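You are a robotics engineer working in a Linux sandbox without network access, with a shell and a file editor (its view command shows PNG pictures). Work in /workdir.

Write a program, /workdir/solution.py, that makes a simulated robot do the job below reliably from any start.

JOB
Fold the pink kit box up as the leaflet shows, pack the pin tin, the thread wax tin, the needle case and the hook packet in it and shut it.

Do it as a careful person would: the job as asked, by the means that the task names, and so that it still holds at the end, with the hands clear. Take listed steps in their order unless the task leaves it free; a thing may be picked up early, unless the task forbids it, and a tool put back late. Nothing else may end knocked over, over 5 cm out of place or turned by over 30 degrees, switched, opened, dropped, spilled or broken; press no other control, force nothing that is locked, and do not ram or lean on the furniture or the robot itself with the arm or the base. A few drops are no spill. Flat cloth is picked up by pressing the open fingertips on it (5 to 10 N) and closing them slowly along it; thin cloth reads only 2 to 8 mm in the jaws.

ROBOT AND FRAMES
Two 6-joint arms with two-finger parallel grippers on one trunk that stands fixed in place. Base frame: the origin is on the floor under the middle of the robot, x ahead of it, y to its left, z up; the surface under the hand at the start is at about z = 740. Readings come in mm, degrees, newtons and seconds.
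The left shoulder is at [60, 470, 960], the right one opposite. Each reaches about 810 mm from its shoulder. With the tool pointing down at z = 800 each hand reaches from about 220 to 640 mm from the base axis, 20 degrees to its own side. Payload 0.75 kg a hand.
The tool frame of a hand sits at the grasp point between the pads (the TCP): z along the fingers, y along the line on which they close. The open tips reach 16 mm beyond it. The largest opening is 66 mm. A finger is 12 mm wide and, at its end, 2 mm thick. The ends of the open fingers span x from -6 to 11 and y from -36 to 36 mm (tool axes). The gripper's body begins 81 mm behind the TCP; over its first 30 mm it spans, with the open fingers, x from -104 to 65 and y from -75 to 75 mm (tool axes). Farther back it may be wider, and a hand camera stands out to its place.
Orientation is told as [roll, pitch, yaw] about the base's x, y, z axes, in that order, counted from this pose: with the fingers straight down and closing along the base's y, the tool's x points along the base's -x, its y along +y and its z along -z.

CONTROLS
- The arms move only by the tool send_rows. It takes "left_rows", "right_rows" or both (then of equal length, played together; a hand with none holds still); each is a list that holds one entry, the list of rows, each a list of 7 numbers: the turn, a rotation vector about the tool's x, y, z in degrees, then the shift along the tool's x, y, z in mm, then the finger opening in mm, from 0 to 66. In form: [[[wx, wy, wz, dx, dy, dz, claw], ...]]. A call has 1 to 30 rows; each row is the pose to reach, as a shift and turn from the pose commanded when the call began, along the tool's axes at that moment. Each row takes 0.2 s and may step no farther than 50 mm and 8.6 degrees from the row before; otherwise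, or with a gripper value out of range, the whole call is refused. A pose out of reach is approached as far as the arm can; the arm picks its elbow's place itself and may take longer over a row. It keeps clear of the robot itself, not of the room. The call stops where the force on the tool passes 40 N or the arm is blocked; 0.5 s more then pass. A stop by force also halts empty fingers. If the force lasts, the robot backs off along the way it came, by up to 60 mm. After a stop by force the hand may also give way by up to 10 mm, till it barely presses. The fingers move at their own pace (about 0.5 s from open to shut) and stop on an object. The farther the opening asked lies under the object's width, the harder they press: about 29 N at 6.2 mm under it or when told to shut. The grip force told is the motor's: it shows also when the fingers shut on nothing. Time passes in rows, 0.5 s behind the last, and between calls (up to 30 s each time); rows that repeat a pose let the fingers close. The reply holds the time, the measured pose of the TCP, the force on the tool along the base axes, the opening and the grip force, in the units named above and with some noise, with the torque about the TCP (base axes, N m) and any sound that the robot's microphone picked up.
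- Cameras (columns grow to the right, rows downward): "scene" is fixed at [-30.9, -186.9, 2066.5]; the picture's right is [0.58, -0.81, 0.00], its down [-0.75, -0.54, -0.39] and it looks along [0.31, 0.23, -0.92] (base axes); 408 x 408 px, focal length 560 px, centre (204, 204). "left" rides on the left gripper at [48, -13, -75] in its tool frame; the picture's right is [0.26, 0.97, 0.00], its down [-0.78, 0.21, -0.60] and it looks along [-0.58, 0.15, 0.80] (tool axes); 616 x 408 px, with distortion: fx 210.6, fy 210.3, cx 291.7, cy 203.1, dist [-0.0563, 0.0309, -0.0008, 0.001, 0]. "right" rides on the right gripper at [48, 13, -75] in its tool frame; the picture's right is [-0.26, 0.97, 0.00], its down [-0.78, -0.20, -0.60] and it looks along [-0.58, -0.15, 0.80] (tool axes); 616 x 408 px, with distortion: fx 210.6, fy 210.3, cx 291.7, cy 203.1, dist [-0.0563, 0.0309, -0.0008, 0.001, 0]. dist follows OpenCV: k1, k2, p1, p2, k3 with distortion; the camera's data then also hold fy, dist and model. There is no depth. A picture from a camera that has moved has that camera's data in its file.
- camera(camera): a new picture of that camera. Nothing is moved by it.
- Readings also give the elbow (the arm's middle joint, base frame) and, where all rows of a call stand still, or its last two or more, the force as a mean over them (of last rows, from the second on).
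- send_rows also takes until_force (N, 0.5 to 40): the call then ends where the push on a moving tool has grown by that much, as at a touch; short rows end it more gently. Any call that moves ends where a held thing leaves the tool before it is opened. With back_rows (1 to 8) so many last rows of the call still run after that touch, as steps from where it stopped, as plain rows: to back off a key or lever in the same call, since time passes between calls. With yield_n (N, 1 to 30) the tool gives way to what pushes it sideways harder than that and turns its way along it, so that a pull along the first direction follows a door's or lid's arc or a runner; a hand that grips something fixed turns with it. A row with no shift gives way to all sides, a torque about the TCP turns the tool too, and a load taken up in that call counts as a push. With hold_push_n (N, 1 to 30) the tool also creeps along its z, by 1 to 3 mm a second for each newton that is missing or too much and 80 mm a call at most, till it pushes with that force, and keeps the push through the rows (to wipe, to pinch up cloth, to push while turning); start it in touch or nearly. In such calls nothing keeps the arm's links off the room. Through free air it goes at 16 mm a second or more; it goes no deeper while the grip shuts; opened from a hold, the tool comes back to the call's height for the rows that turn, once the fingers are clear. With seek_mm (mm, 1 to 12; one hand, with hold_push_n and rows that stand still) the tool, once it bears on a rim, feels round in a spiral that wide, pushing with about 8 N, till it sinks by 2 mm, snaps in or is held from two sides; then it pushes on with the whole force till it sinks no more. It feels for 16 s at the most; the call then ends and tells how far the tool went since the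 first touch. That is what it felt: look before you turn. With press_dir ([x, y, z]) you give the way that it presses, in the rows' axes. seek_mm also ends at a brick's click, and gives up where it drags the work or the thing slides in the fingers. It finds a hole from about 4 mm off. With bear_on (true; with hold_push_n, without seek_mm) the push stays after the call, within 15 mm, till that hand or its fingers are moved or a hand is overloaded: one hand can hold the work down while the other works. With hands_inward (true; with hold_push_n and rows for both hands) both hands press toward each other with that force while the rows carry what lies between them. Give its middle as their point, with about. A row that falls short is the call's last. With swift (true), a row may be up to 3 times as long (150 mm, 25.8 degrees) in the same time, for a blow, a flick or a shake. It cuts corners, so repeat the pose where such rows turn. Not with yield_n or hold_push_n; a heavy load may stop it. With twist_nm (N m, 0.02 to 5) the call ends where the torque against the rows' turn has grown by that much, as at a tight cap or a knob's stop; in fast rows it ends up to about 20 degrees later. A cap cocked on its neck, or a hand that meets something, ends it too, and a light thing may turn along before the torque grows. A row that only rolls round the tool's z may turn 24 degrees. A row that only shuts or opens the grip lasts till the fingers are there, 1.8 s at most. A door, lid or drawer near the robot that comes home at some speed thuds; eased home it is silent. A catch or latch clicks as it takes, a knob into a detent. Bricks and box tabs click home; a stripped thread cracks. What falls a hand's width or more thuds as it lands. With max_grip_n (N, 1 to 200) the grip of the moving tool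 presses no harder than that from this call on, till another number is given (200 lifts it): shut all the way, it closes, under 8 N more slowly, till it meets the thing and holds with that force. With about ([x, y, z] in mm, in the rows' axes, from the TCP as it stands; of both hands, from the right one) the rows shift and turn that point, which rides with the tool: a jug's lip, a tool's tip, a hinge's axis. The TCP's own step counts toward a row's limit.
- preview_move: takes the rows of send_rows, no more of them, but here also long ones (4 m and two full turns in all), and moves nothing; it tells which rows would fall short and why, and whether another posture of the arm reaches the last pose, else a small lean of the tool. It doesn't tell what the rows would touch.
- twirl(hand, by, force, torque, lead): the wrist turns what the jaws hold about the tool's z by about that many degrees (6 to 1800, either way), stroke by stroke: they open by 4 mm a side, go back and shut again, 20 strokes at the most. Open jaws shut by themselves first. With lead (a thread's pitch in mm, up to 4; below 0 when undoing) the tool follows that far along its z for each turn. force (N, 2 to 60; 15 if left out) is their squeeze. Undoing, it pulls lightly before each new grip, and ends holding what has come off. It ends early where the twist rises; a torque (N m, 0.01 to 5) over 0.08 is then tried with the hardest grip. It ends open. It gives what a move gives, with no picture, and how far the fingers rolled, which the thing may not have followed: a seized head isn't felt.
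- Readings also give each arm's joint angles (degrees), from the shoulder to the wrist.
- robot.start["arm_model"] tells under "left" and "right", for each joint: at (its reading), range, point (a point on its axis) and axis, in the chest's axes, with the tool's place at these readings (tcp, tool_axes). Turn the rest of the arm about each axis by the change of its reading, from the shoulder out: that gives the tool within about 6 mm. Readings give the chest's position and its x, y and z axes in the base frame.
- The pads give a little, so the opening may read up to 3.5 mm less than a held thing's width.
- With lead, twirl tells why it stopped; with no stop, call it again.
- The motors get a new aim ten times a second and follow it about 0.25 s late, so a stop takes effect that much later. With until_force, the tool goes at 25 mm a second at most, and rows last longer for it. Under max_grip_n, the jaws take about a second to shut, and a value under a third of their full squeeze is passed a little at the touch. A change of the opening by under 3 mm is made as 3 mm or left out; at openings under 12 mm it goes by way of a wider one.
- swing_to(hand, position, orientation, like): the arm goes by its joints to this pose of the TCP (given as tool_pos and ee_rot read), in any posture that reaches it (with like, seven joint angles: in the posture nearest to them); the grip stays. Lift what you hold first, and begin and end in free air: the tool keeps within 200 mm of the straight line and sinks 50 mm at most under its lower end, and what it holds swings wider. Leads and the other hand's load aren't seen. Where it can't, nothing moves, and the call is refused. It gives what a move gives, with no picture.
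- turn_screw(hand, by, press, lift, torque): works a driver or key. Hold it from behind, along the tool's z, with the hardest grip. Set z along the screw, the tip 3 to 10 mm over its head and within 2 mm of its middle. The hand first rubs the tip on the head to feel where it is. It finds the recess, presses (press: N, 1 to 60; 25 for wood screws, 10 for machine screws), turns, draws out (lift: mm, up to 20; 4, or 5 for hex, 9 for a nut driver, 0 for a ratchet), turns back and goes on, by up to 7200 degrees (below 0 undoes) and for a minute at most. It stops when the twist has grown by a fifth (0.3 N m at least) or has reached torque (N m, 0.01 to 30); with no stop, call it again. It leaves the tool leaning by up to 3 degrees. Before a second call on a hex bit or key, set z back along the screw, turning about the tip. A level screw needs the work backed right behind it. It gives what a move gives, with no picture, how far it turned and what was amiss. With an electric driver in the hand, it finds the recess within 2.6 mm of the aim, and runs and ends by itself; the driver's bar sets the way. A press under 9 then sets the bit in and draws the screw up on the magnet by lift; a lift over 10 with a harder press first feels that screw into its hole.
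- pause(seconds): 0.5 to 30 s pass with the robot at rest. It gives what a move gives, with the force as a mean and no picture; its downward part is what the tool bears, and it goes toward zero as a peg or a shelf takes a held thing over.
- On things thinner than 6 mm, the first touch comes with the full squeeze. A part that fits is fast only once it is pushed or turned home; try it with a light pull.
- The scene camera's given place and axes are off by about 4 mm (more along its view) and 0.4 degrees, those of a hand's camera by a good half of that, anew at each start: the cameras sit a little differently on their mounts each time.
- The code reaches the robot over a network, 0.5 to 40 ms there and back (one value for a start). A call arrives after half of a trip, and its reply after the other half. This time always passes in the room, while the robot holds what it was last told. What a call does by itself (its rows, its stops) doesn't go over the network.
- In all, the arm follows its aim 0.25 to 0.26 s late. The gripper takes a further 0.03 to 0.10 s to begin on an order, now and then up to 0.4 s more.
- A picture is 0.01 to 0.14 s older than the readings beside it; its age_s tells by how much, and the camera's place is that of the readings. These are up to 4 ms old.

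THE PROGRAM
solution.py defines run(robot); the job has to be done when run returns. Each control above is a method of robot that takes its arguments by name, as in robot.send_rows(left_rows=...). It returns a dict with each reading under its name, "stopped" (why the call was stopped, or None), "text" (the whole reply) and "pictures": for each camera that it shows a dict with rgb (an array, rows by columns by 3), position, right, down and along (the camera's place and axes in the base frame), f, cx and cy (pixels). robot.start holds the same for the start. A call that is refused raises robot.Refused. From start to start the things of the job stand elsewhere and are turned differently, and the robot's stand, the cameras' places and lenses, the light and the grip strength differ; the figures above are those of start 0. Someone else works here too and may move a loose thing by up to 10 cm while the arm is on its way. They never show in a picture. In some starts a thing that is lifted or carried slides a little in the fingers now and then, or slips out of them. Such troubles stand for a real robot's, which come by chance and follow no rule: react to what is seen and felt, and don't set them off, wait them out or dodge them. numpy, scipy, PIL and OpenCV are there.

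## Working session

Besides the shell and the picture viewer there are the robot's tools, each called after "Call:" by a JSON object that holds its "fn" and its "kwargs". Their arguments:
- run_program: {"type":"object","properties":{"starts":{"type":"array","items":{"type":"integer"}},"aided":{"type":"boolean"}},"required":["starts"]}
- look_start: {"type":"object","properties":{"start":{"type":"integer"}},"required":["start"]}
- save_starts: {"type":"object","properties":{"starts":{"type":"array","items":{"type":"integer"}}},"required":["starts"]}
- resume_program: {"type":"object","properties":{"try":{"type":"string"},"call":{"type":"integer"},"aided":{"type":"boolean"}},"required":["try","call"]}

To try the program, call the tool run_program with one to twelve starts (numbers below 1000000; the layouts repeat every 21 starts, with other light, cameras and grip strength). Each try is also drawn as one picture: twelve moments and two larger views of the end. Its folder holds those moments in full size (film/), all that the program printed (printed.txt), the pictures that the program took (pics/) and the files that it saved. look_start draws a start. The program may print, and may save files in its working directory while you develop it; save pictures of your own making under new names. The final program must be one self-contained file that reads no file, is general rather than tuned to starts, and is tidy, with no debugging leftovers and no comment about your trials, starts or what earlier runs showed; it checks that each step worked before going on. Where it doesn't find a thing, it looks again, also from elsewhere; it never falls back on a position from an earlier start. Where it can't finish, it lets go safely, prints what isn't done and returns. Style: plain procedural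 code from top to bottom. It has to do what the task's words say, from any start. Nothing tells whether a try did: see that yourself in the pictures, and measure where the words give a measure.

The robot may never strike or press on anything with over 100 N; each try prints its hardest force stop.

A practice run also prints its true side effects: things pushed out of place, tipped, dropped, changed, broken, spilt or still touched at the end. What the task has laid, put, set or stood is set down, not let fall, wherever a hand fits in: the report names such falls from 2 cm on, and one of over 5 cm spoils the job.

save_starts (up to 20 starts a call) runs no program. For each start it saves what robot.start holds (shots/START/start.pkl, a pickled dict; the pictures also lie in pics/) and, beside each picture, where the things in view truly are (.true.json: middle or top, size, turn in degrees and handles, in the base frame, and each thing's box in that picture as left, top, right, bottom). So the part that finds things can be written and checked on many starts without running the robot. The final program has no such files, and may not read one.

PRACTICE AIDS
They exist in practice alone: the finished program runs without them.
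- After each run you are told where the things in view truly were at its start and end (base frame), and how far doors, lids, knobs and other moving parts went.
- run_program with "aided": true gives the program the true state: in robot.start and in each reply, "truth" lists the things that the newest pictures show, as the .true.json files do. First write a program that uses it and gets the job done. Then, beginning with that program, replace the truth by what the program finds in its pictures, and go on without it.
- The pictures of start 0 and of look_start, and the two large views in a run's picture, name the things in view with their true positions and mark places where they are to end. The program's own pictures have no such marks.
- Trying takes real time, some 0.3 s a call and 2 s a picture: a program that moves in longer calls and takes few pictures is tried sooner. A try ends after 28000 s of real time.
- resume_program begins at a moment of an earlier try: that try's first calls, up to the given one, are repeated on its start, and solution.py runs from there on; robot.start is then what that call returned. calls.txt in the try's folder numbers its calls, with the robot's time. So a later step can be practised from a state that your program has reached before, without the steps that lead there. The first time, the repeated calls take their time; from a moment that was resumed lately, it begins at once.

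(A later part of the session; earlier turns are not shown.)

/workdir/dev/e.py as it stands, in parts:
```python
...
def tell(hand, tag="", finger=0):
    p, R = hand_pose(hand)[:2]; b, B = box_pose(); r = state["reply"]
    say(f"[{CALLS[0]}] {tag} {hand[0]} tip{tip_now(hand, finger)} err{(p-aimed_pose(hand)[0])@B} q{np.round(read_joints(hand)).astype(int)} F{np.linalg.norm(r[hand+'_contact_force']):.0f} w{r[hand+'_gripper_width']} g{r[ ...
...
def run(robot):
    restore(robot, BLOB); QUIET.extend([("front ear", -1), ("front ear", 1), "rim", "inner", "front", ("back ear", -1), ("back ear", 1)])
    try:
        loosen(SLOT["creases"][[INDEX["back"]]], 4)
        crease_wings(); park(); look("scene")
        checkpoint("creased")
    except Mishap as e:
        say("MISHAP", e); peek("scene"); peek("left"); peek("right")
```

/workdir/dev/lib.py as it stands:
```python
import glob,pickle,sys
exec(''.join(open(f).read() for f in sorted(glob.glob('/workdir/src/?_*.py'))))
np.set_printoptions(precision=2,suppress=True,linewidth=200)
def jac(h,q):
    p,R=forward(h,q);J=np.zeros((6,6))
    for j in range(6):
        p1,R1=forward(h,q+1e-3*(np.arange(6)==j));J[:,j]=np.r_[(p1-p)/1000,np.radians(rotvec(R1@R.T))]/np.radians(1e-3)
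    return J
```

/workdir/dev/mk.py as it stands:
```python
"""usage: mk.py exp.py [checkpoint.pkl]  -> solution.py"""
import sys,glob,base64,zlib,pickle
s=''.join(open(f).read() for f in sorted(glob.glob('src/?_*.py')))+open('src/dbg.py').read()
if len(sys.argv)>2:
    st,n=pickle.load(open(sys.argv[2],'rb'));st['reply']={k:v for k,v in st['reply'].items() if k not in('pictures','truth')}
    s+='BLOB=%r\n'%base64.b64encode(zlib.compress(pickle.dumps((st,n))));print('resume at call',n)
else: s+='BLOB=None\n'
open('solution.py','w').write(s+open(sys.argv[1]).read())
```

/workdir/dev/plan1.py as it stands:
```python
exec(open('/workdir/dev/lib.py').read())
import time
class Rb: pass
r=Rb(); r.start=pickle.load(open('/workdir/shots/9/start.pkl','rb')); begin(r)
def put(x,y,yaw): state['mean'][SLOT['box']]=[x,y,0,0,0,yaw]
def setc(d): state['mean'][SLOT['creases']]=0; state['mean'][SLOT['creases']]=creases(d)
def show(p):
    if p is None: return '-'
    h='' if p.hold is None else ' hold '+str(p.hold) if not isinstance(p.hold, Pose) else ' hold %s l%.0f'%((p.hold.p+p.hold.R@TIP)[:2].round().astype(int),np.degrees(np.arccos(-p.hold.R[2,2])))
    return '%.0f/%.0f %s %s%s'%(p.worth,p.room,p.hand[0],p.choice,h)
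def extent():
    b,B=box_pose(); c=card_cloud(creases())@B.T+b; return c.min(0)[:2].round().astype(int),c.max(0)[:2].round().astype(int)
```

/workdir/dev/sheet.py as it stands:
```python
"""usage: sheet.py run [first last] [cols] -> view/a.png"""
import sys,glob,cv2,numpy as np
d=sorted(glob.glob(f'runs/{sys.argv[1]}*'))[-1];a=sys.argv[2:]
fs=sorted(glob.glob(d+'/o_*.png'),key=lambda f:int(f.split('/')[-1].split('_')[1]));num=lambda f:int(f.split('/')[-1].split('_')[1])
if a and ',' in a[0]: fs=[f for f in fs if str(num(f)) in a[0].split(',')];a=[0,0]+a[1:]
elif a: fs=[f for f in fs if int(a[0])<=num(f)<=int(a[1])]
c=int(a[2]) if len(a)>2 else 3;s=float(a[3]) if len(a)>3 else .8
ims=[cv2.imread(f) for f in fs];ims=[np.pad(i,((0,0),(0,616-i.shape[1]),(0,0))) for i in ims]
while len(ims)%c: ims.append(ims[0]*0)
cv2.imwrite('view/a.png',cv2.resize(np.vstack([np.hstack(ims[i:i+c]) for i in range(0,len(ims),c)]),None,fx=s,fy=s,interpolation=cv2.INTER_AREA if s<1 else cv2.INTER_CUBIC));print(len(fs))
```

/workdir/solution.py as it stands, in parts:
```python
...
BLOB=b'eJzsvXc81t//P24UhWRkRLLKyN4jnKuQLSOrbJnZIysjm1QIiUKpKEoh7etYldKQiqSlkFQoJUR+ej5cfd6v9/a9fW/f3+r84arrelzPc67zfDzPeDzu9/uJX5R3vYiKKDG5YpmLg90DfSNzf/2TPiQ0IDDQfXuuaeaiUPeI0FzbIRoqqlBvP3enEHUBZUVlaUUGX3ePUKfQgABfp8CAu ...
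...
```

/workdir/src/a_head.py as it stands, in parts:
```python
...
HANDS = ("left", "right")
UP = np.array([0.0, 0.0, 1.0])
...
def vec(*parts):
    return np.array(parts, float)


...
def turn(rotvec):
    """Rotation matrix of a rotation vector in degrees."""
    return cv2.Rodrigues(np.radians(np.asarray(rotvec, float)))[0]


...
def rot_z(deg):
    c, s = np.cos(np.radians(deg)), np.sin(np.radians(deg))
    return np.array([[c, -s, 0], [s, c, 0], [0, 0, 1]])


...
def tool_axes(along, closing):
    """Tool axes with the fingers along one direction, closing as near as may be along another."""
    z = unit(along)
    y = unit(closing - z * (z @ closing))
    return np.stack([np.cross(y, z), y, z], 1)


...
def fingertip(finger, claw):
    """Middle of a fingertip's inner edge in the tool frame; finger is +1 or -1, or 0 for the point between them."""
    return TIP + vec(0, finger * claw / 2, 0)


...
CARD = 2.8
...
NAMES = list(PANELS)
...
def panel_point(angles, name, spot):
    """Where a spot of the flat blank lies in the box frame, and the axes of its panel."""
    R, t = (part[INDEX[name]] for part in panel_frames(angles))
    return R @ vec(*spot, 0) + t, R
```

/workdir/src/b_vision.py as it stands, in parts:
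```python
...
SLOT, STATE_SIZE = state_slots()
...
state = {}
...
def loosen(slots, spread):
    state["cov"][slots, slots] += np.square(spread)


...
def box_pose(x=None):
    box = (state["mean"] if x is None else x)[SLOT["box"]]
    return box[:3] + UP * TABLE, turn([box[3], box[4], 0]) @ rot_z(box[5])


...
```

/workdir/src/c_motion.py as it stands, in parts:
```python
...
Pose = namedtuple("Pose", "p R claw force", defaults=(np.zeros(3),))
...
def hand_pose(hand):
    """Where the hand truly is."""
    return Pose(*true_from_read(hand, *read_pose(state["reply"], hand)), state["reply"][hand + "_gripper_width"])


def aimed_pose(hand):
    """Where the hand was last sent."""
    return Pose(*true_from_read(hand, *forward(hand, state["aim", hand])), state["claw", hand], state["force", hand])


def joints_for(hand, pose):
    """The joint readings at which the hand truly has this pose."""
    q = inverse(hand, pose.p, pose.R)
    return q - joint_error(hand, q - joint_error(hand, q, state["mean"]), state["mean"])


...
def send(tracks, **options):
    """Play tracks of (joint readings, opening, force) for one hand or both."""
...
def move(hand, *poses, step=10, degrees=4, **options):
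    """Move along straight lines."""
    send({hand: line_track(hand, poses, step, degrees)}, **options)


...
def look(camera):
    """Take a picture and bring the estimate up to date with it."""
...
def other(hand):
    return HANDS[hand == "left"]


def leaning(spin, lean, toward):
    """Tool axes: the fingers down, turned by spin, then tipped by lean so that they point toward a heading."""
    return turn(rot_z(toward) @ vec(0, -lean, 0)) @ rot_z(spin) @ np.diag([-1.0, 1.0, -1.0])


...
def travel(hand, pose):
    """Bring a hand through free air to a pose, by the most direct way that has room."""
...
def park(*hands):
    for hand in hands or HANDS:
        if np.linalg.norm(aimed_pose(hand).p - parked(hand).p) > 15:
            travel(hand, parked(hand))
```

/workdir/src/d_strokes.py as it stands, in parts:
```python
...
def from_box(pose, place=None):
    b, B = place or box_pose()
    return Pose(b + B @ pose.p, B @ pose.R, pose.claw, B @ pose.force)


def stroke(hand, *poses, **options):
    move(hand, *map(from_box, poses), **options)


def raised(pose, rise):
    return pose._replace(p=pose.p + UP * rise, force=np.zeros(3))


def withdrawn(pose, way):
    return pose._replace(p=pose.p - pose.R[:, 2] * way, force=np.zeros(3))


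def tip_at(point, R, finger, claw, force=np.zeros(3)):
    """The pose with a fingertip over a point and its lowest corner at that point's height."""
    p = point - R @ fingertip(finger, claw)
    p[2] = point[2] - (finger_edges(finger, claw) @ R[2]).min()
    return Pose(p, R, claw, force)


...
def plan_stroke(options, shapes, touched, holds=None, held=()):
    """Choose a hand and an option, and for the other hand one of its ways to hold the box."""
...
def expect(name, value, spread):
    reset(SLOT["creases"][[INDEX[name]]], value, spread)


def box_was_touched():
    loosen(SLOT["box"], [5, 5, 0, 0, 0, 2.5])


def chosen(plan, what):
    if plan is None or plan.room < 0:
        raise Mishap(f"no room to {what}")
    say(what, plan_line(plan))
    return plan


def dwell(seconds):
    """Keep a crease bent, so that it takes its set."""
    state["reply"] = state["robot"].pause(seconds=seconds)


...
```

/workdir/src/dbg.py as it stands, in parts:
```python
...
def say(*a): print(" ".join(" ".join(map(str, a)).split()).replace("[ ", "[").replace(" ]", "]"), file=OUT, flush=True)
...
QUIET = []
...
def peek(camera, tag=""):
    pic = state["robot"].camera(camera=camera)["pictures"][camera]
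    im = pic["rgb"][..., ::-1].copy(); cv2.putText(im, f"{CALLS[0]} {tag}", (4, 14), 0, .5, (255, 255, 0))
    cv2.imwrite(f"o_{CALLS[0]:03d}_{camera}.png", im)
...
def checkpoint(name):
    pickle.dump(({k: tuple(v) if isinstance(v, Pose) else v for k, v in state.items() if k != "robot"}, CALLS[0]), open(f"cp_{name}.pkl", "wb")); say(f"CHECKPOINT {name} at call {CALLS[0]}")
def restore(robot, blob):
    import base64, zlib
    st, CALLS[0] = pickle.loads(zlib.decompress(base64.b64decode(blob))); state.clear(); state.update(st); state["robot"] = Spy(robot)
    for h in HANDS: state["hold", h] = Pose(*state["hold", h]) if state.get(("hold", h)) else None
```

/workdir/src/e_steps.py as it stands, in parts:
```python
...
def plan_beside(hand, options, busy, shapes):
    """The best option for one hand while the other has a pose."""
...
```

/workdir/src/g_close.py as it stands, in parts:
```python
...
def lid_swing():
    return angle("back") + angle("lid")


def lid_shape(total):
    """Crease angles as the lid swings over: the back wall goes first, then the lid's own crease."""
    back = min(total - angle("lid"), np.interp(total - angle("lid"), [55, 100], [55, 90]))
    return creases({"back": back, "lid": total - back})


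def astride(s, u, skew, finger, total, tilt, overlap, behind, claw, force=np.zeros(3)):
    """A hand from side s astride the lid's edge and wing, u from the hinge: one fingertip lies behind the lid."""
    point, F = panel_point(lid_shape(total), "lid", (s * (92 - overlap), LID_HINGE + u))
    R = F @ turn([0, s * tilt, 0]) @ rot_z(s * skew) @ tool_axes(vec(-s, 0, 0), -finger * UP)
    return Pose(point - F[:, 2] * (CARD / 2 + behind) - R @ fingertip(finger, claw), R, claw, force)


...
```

View /workdir/view/a.png

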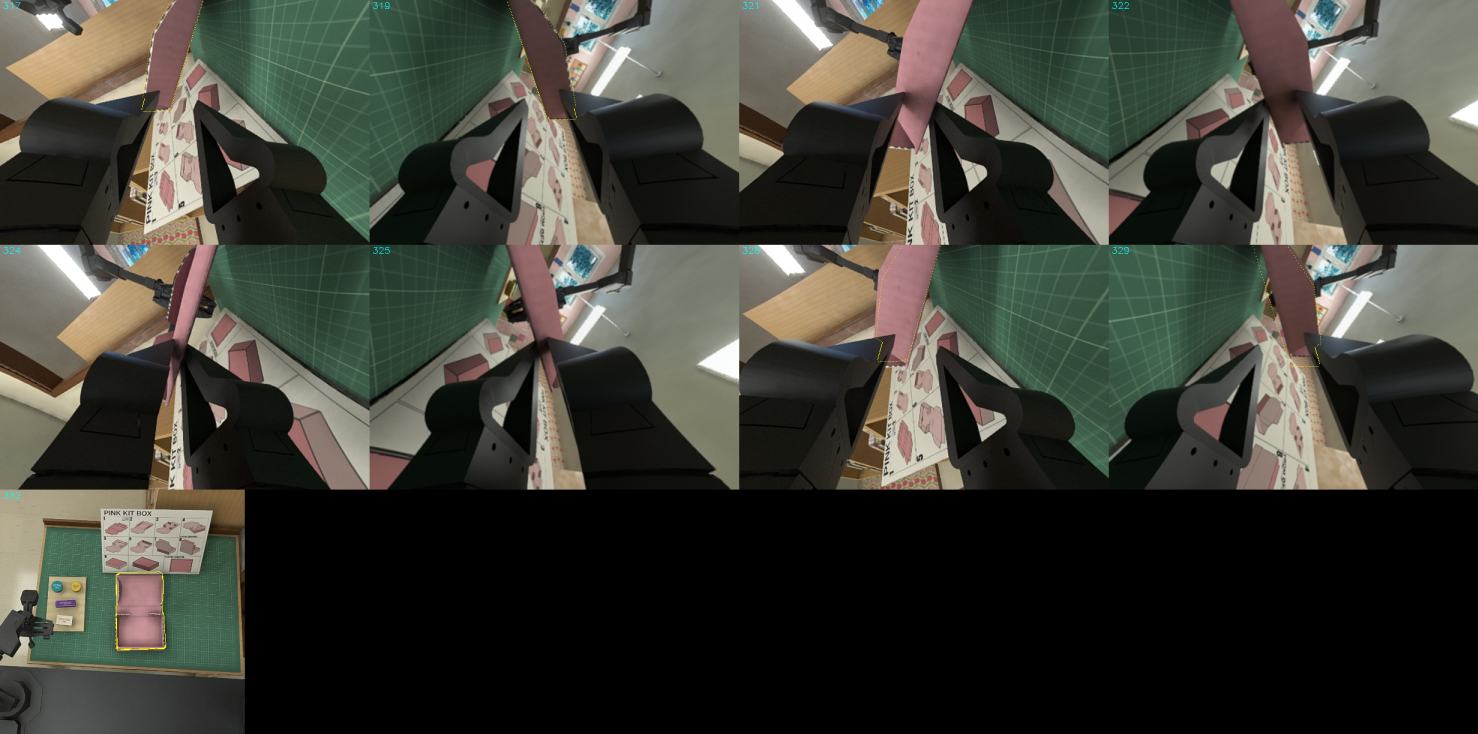

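```bash
cd /workdir && cat >> src/g_close.py <<'E'


AJAR = 159.0


def swinging(s, skew, finger, total, out=0):
    tilt, claw = np.interp(total, [40, 130], [-4, 22]), 27
    return astride(s, 80, skew, finger, total, tilt, np.interp(total, [40, 130], [18, 20]) - out, 0, claw)


def corner_presses(s):
    """Ways to set shut fingertips on the end of the double wall, leaning out of the lid's way."""
    def options(hand):
        for across, along, flip in product((0, 15, 30), (35, 45, 55), (-1, 1)):
            R = turn([across, 0, 0]) @ turn([0, s * along, 0]) @ tool_axes(-UP, vec(flip, 0, 0))
            pose = tip_at(vec(s * 85, -66, 51), R, 0, 0)
            yield across / 10 + along / 15, pose, [pose._replace(force=-10 * UP)]

    return options


def plan_swing(s):
    totals = (lid_swing(), lid_swing(), 70, 100, 130, AJAR)
    options = [(abs(skew) / 10, (skew, finger), [swinging(s, skew, finger, total, 50 * (k == 0)) for k, total in enumerate(totals)])
               for skew, finger in product(range(-30, 31, 10), (-1, 1))]
    return plan_stroke(options, [lid_shape(total) for total in totals], NAMES, corner_presses(-s),
                       ["front", "rim", "inner", ("side", -s), ("front ear", -s)])


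def tucking(tilt, skew, finger, total, out=0):
    """A hand astride the flap's crease: one fingertip on the lid, the other pushes the flap in beyond square."""
    point, F = panel_point(lid_shape(total), "lid", (0, 252.7 - 7 - 22 * np.tan(np.radians(tilt)) + out))
    R, claw = F @ turn([-tilt, 0, 0]) @ rot_z(skew) @ tool_axes(vec(0, -1, 0), -finger * UP), 22 / np.cos(np.radians(tilt))
    return Pose(point - F[:, 2] * CARD / 2 - R @ fingertip(finger, claw), R, claw)


def plan_tuck(hand, busy):
    options = [(abs(skew) / 8 + tilt / 10, (tilt, skew, finger), [tucking(tilt, skew, finger, AJAR, 30), tucking(tilt, skew, finger, 171)])
               for tilt, skew, finger in product((25, 35, 45), (0, -15, 15, -30, 30, -45, 45), (-1, 1))]
    return plan_beside(hand, options, busy, [lid_shape(AJAR), lid_shape(171)])
E
cat > /tmp/t.py <<'E'
exec(open('/workdir/dev/plan1.py').read())
T={("side",-1):91,("side",1):91,"front":90,"rim":84,"inner":96,("front ear",-1):90,("front ear",1):90,("back ear",-1):85,("back ear",1):85,"back":37,"flap":64,("wing",-1):100,("wing",1):90}
for pl in [(343,16,-87),(360,0,-90),(380,0,-90)]:
    setc(T); put(*pl); t=time.time(); print(pl, extent())
    for s in (-1,1):
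        p=plan_swing(s); print('  ',show(p), p and p.hold.R[:,2])
        if p:
            busy=from_box(swinging(s,*p.choice,159)); q=plan_tuck(other(p.hand),busy); print('      tuck',show(q), q and tucking(*q.choice,159).R[:,2])
E
python3 /tmp/t.py
```

```text
(343, 16, -87) (array([266, -84]), array([564, 119]))
   19/25 l (20, -1) hold [ 85 -66] l55 [-0.82  0.   -0.57]
      tuck -7/2 r (35, -45, -1) [-0.71  0.4  -0.59]
   14/18 r (10, 1) hold [-85 -66] l45 [ 0.71  0.   -0.71]
      tuck -9/-5 l (45, 0, 1) [ 0.    0.41 -0.91]
(360, 0, -90) (array([288, -96]), array([576,  96]))
   17/21 l (10, -1) hold [ 85 -66] l45 [-0.71  0.   -0.71]
      tuck 7/11 r (45, 0, -1) [ 0.    0.41 -0.91]
   17/21 r (10, 1) hold [-85 -66] l45 [ 0.71  0.   -0.71]
      tuck 7/11 l (45, 0, 1) [ 0.    0.41 -0.91]
(380, 0, -90) (array([308, -96]), array([596,  96]))
   10/14 l (10, -1) hold [ 85 -66] l45 [-0.71  0.   -0.71]
      tuck 20/25 r (45, 0, -1) [ 0.    0.41 -0.91]
   10/14 r (10, 1) hold [-85 -66] l45 [ 0.71  0.   -0.71]
      tuck 20/25 l (45, 0, 1) [ 0.    0.41 -0.91]
```

```bash
cd /workdir && cat dev/common.py > dev/e.py; cat >> dev/e.py <<'E'
def run(robot):
    restore(robot, BLOB); QUIET.extend([("front ear", -1), ("front ear", 1), "rim", "inner", "front"])
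    try:
        loosen(SLOT["box"], [10, 10, 0, 0, 0, 4]); look("scene")
        s = 1; plan = chosen(plan_swing(s), "swing"); h, o = plan.hand, other(plan.hand)
        travel(o, from_box(raised(plan.hold, 45))); look(o)
        stroke(o, raised(plan.hold, 8), plan.hold._replace(force=-5 * UP), step=6); move(o, hand_pose(o)._replace(claw=0, force=-10 * UP)); tell(o, "holding"); state["hold", o] = plan.hold
        start = lid_swing()
        travel(h, from_box(swinging(s, *plan.choice, start, 60))); look(h); start = lid_swing()
        stroke(h, swinging(s, *plan.choice, start - 2, 40), swinging(s, *plan.choice, start - 2), step=6); tell(h, "engaged", plan.choice[1]); peek(h)
        state["choice"] = plan.choice; checkpoint("engaged")
        for a, b in ((start, 75), (75, 100), (100, 118), (118, 130), (130, 145), (145, 157)):
            stroke(h, *(swinging(s, *plan.choice, total) for total in np.linspace(a, b, int((b - a) / 3) + 1)[1:]))
            tell(h, f"to {b}", plan.choice[1]); peek(h); peek(o)
        stroke(h, swinging(s, *plan.choice, AJAR)._replace(force=-6 * UP), step=4); tell(h, "landed", plan.choice[1]); peek(h)
        peek("scene"); checkpoint("swung")
    except Mishap as e:
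        say("MISHAP", e); peek("scene"); peek("left"); peek("right")
E
python3 dev/mk.py dev/e.py runs/047_start9/cp_creased.pkl
```

```text
resume at call 332
```

Call:
{"fn": "resume_program", "kwargs": {"try": "047_start9", "call": 332, "aided": true}}

```text
start 9: the program ran to its end; ended at 713 s after 30 calls; force stops 0; side effects: kitbox roll is still touched; kitbox lid is still touched; kitbox right dust is still touched; kitbox right side is still touched; picture: runs/048_start9/film.png
truly, at the start (base frame, mm): pink kit box middle [448.0, -71.0, 741.0], turned 0.0 degrees; pin tin middle [528.0, 374.0, 757.0], turned -88.0 degrees; pink kit box inside top [448.0, -69.0, 743.0], turned 0.0 degrees; thread wax tin middle [532.0, 294.0, 757.0], turned -88.0 degrees; needle case middle [455.0, 331.0, 757.0], turned -84.0 degrees; hook packet middle [382.0, 328.0, 757.0], turned -93.0 degrees; notions board middle [460.0, 331.0, 744.0], turned -88.0 degrees; pink kit box left side middle [328.0, -71.0, 741.0], turned to 0.0 degrees (shut 90.0, open 0.0); pink kit box left back ear middle [328.0, 25.0, 741.0], turned to 0.0 degrees (shut 90.0, open 0.0); pink kit box lid flap middle [449.0, 201.0, 741.0], turned to 0.0 degrees (shut 90.0, open 0.0); pink kit box left lid wing middle [339.0, 119.0, 741.0], turned to 0.0 degrees (shut 90.0, open 0.0); pink kit box left front ear middle [328.0, -168.0, 741.0], turned to -0.0 degrees (shut 90.0, open 0.0); pink kit box back wall middle [449.0, 25.0, 741.0], turned to -0.0 degrees (shut 90.0, open 0.0); pink kit box lid middle [449.0, 115.0, 741.0], turned to 0.0 degrees (shut 90.0, open 0.0); pink kit box front wall middle [448.0, -167.0, 741.0], turned to -0.0 degrees (shut 90.0,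 open 0.0); pink kit box wall top middle [448.0, -194.0, 741.0], turned to -0.0 degrees (shut 90.0, open 0.0)
truly, at the end (base frame, mm): pink kit box middle [347.0, 16.0, 741.0], turned -89.0 degrees; pin tin middle [528.0, 374.0, 757.0], turned -88.0 degrees; pink kit box inside top [348.0, 16.0, 743.0], turned -89.0 degrees; thread wax tin middle [532.0, 294.0, 757.0], turned -88.0 degrees; needle case middle [455.0, 331.0, 757.0], turned -84.0 degrees; hook packet middle [382.0, 328.0, 757.0], turned -93.0 degrees; pink kit box right lid wing middle [349.0, -69.0, 797.0], turned to 114.7 degrees (shut 90.0, open 0.0); pink kit box right side middle [349.0, -81.0, 766.0], turned to 88.9 degrees (shut 90.0, open 0.0); pink kit box left side middle [344.0, 112.0, 766.0], turned to 90.5 degrees (shut 90.0, open 0.0); pink kit box right back ear middle [417.0, -53.0, 766.0], turned to 90.0 degrees (shut 90.0, open 0.0); pink kit box right front ear middle [280.0, -54.0, 766.0], turned to 90.0 degrees (shut 90.0, open 0.0); pink kit box lid middle [355.0, 16.0, 812.0], turned to 70.1 degrees (shut 90.0, open 0.0); pink kit box wall top middle [279.0, 14.0, 790.0], turned to 81.1 degrees (shut 90.0, open 0.0); pink kit box lid flap middle [278.0, 14.0, 820.0], turned to 64.0 degrees (shut 90.0, open 0.0); pink kit box inner wall middle [282.0, 14.0, 767.0], turned to 99.3 degrees (shut 90.0, open 0.0); pink kit box front wall middle [275.0, 14.0, 766.0], turned to 90.5 degrees (shut 90.0, open 0.0)
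truly, parts that move: pink kit box left side turns from 90 (shut) to 0 (open) degrees: 0 at the start, 0 to 90.5 on the way, 90.5 at the end; pink kit box left back ear turns from 90 (shut) to 0 (open) degrees: 0 at the start, 0 to 86.9 on the way, 86.5 at the end; pink kit box lid flap turns from 90 (shut) to 0 (open) degrees: 0 at the start, 0 to 64 on the way, 64 at the end; pink kit box left lid wing turns from 90 (shut) to 0 (open) degrees: 0 at the start, 0 to 172 on the way, 102.9 at the end; pink kit box left front ear turns from 90 (shut) to 0 (open) degrees: -0 at the start, -0 to -0 on the way, -0 at the end; pink kit box back wall turns from 90 (shut) to 0 (open) degrees: -0 at the start, -0 to 75.3 on the way, 75.3 at the end; pink kit box lid turns from 90 (shut) to 0 (open) degrees: 0 at the start, -0.3 to 70.1 on the way, 70.1 at the end; pink kit box front wall turns from 90 (shut) to 0 (open) degrees: -0 at the start, -0 to 90.6 on the way, 90.5 at the end
```

```bash
cd /workdir && cat runs/048_start9/dbg.txt; python3 dev/sheet.py 048_start9 230 370 4 0.6
```

```text
[333] look scene 197/198 EST [344.7 14.6 -86.7] back=38 lid=1 flap=65 ssi-=92 bea-=82 wwi-=98 ssi+=91 bea+=81 wwi+=90 TRUE (349,18,1,-87) ssi-=90 bea-=86 wwi-=103 ssi+=89 bea+=84 wwi+=87
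swing PLAN 16/20 r (10, 1) hold [-85 -66] l45
[335] look left 390/390 EST [343.7 14.9 -86.9] back=38 lid=1 flap=65 ssi-=92 bea-=82 wwi-=98 ssi+=91 bea+=81 wwi+=90 TRUE (349,18,1,-87) back=37 ssi-=90 bea-=86 wwi-=103 ssi+=89 bea+=84
[337] holding l tip[-86.7 -64. 51.] err[-0.1 0. -0.4] q[47 23 131 109 28 -53] F16 w0.0 g23.1 (350,17,2,-87) back=37 ssi-=90 bea-=86 wwi-=103 ssi+=89 bea+=84
[339] look right 59/64 EST [343.7 15.1 -87.] back=38 lid=1 flap=65 ssi-=92 bea-=82 wwi-=98 ssi+=91 bea+=81 wwi+=90 TRUE (350,17,2,-87) back=37 flap=64 ssi-=90 bea-=86 bea+=84 wwi+=87
[340] engaged r tip[75.7 176.3 48.8] err[2.3 1.3 -3.2] q[24 63 66 91 69 107] F17 w27.7 g0.0 (353,19,2,-85) back=38 flap=64 ssi-=90 bea-=86 bea+=84 wwi+=121
CHECKPOINT engaged at call 341
[342] to 75 r tip[73.5 106.8 93.3] err[0.4 -3.5 -9.5] q[27 50 87 94 71 60] F16 w28.0 g1.1 (354,21,2,-84) back=75 lid=2 flap=64 ssi-=90 ssi+=89 bea+=88 wwi+=111
[345] to 100 r tip[75. 60.7 110.6] err[2.4 0.5 -6.3] q[29 43 97 92 68 31] F16 w28.0 g1.5 (352,18,4,-86,t1) lid=10 flap=64 ssi-=90 wwi-=103 ssi+=89 bea+=90 wwi+=107
[348] to 118 r tip[74.6 38.1 113.4] err[2.5 2. -3.2] q[30 40 102 90 63 13] F13 w28.3 g0.9 (350,17,4,-87,t1) lid=26 flap=64 ssi-=90 wwi-=103 ssi+=89 bea+=90 wwi+=107
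[351] to 130 r tip[74.5 23.6 107.2] err[2.4 2.3 -0.8] q[32 38 105 90 59 1] F14 w26.6 g1.6 (348,16,3,-88,t1) lid=37 flap=64 ssi-=90 wwi-=103 ssi+=89 bea+=90 wwi+=110
[354] to 145 r tip[74.5 8.5 93.1] err[2.4 1.5 -0.7] q[34 36 113 99 53 -22] F12 w26.6 g1.6 (348,15,3,-88,t1) lid=53 flap=64 ssi-=90 wwi-=103 ssi+=89 bea+=90 wwi+=112
[357] to 157 r tip[73.5 -0.2 81.6] err[1.4 1.4 1.5] q[36 36 117 109 50 -41] F7 w26.3 g1.1 (347,15,2,-88) lid=64 flap=64 ssi-=90 wwi-=103 ssi+=89 bea+=90 wwi+=115
[360] landed r tip[73.8 -4.6 72.6] err[1.8 -2. -4.8] q[37 37 118 111 49 -45] F9 w26.3 g0.0 (347,16,1,-89) lid=70 flap=64 ssi-=90 wwi-=103 ssi+=89 bea+=90 wwi+=115
CHECKPOINT swung at call 362
18
```

View /workdir/view/a.png

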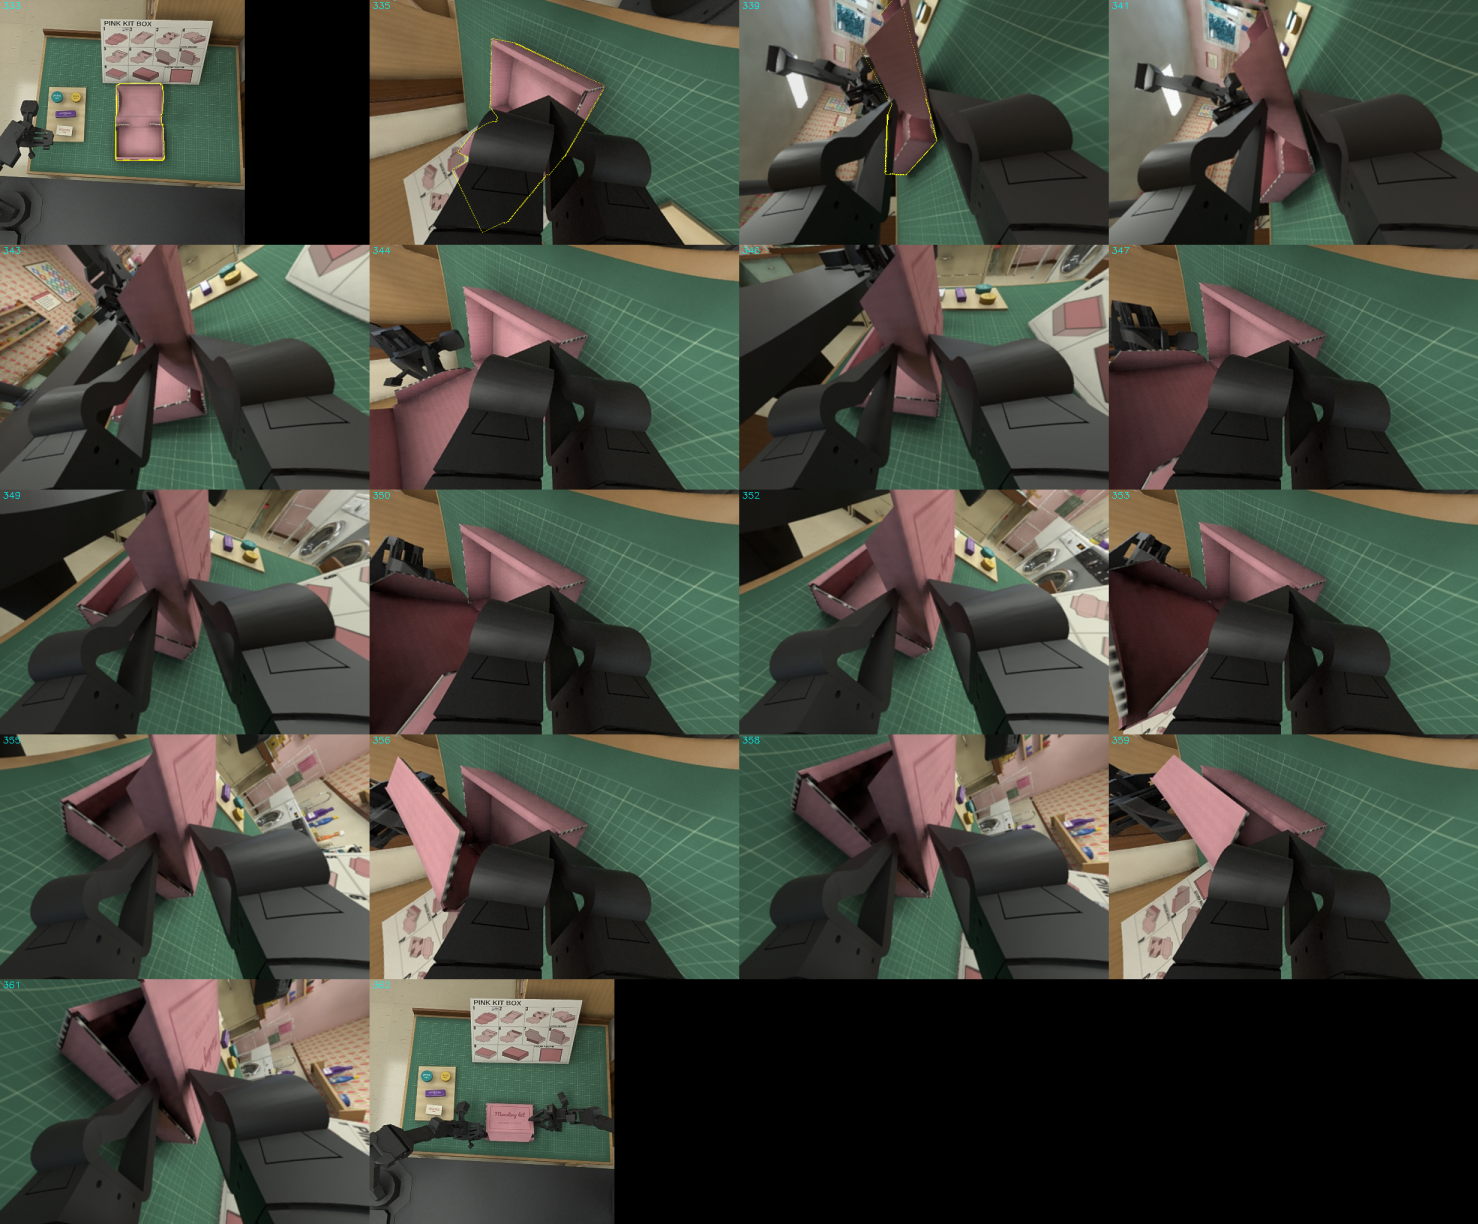

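```bash
cd /workdir && cat dev/common.py > dev/e.py; cat >> dev/e.py <<'E'
def run(robot):
    restore(robot, BLOB); QUIET.extend([("front ear", -1), ("front ear", 1), ("back ear", -1), ("back ear", 1)])
    try:
        s = 1; h, o = "right", "left"
        expect("back", 90, 1); expect("lid", 70, 2); expect(("wing", 1), 112, 6); box_was_touched()
        now = {k: hand_pose(k)._replace(claw=state["claw", k]) for k in HANDS}
        send({k: [(joints_for(k, now[k]._replace(p=now[k].p + vec(d, 0, 0))), now[k].claw, vec(3 * (d < 35), 0, -6)) for d in np.linspace(0, 35, 9)] for k in HANDS})
        state["mean"][0] += 33; tell(h, "dragged")
        here = hand_pose(o)._replace(claw=0); state["hold", o] = None
        move(o, here, withdrawn(raised(here, 10), 50)); look(o)
        plan = chosen(plan_tuck(o, aimed_pose(h)), "tuck")
        travel(o, from_box(withdrawn(tucking(*plan.choice, AJAR, 30), 35))); look(o); checkpoint("pretuck")
        total = lid_swing()
        stroke(o, tucking(*plan.choice, total - 2, 30), tucking(*plan.choice, total - 1, 12), tucking(*plan.choice, total)._replace(force=vec(0, 3.5, -1)), step=4)
        tell(o, "pushed", plan.choice[2]); peek(o); peek(h)
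        stroke(o, *(tucking(*plan.choice, t)._replace(force=vec(0, 3.5, -2)) for t in np.linspace(total, 169, 6)), step=4)
        tell(o, "lowered", plan.choice[2]); peek(o); peek(h)
        stroke(o, tucking(*plan.choice, 169, 8)._replace(force=vec(0, 0, -2)), step=4)
        tell(o, "eased", plan.choice[2]); checkpoint("tucked")
        here = hand_pose(h)._replace(claw=27); move(h, here, withdrawn(here, 60)); tell(h, "away"); peek(h)
        here = hand_pose(o)._replace(claw=state["claw", o]); move(o, here, withdrawn(here, 50)); tell(o, "free"); peek(h); dwell(5); tell(o, "later")
        park(h); checkpoint("loose")
        b, B = box_pose(); at = tip_at(vec(0, -45, 51), B.T @ leaning(-60, 10, -60), 0, 0)
        travel(o, from_box(raised(at, 70))); stroke(o, raised(at, 25))
        for f in (3, 8, 14): stroke(o, at._replace(force=-f * UP), step=4); tell(o, f"press {f}")
        stroke(o, raised(at, 50)); tell(o, "off"); park(); dwell(10); peek("scene"); tell(o, "end"); checkpoint("shut")
    except Mishap as e:
        say("MISHAP", e); peek("scene"); peek("left"); peek("right")
E
python3 dev/mk.py dev/e.py runs/048_start9/cp_swung.pkl
```

```text
resume at call 362
```

Call:
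{"fn": "resume_program", "kwargs": {"try": "048_start9", "call": 362, "aided": true}}

```text
start 9: the program ran to its end; ended at 718 s after 6 calls; force stops 0; side effects: kitbox roll is still touched; picture: runs/049_start9/film.png
truly, at the start (base frame, mm): pink kit box middle [448.0, -71.0, 741.0], turned 0.0 degrees; pin tin middle [528.0, 374.0, 757.0], turned -88.0 degrees; pink kit box inside top [448.0, -69.0, 743.0], turned 0.0 degrees; thread wax tin middle [532.0, 294.0, 757.0], turned -88.0 degrees; needle case middle [455.0, 331.0, 757.0], turned -84.0 degrees; hook packet middle [382.0, 328.0, 757.0], turned -93.0 degrees; notions board middle [460.0, 331.0, 744.0], turned -88.0 degrees; pink kit box left side middle [328.0, -71.0, 741.0], turned to 0.0 degrees (shut 90.0, open 0.0); pink kit box left back ear middle [328.0, 25.0, 741.0], turned to 0.0 degrees (shut 90.0, open 0.0); pink kit box lid flap middle [449.0, 201.0, 741.0], turned to 0.0 degrees (shut 90.0, open 0.0); pink kit box left lid wing middle [339.0, 119.0, 741.0], turned to 0.0 degrees (shut 90.0, open 0.0); pink kit box left front ear middle [328.0, -168.0, 741.0], turned to -0.0 degrees (shut 90.0, open 0.0); pink kit box back wall middle [449.0, 25.0, 741.0], turned to -0.0 degrees (shut 90.0, open 0.0); pink kit box lid middle [449.0, 115.0, 741.0], turned to 0.0 degrees (shut 90.0, open 0.0); pink kit box front wall middle [448.0, -167.0, 741.0], turned to -0.0 degrees (shut 90.0, open 0.0); pink kit box wall top middle [448.0, -194.0, 741.0], turned to -0.0 degrees (shut 90.0, open 0.0)
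truly, at the end (base frame, mm): pink kit box middle [373.0, 63.0, 765.0], turned -91.0 degrees; pin tin middle [528.0, 374.0, 757.0], turned -88.0 degrees; pink kit box inside top [374.0, 63.0, 767.0], turned -91.0 degrees; thread wax tin middle [532.0, 294.0, 757.0], turned -88.0 degrees; needle case middle [455.0, 331.0, 757.0], turned -84.0 degrees; hook packet middle [382.0, 328.0, 757.0], turned -93.0 degrees; pink kit box right side middle [371.0, -37.0, 766.0], turned to 88.7 degrees (shut 90.0, open 0.0); pink kit box left side middle [375.0, 152.0, 811.0], turned to 90.5 degrees (shut 90.0, open 0.0); pink kit box right back ear middle [442.0, -11.0, 771.0], turned to 85.2 degrees (shut 90.0, open 0.0); pink kit box wall top middle [305.0, 53.0, 814.0], turned to 79.7 degrees (shut 90.0, open 0.0); pink kit box right front ear middle [304.0, -7.0, 775.0], turned to 89.7 degrees (shut 90.0, open 0.0); pink kit box right lid wing middle [472.0, -53.0, 844.0], turned to 87.2 degrees (shut 90.0, open 0.0); pink kit box inner wall middle [308.0, 58.0, 791.0], turned to 99.3 degrees (shut 90.0, open 0.0); pink kit box front wall middle [301.0, 59.0, 790.0], turned to 89.5 degrees (shut 90.0, open 0.0); pink kit box left back ear middle [444.0, 125.0, 803.0], turned to 87.0 degrees (shut 90.0, open 0.0); pink kit box back wall middle [462.0, 58.0, 780.0], turned to 45.0 degrees (shut 90.0, open 0.0)
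truly, parts that move: pink kit box left side turns from 90 (shut) to 0 (open) degrees: 0 at the start, 0 to 90.5 on the way, 90.5 at the end; pink kit box left back ear turns from 90 (shut) to 0 (open) degrees: 0 at the start, 0 to 87 on the way, 87 at the end; pink kit box lid flap turns from 90 (shut) to 0 (open) degrees: 0 at the start, 0 to 64 on the way, 63.9 at the end; pink kit box left lid wing turns from 90 (shut) to 0 (open) degrees: 0 at the start, 0 to 103.1 on the way, 102.9 at the end; pink kit box left front ear turns from 90 (shut) to 0 (open) degrees: -0 at the start, -0 to -0 on the way, -0 at the end; pink kit box back wall turns from 90 (shut) to 0 (open) degrees: -0 at the start, -0 to 75.3 on the way, 45 at the end; pink kit box lid turns from 90 (shut) to 0 (open) degrees: 0 at the start, -0.3 to 70.8 on the way, 70.8 at the end; pink kit box front wall turns from 90 (shut) to 0 (open) degrees: -0 at the start, -0 to 90.6 on the way, 89.5 at the end
```

```bash
cd /workdir && cat runs/049_start9/dbg.txt; python3 dev/sheet.py 049_start9 230 470 4 0.6
```

```text
[363] dragged r tip[79.2 -11.5 47.1] err[0.1 -4.1 -0.3] q[34 39 111 104 49 -38] F24 w25.8 g0.1 (378,16,1,-89) front=91 rim=80 inner=99 lid=71 flap=64 ssi-=90 wwi-=103 ssi+=89 wwi+=115
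MISHAP the box is not where it was expected
3
```

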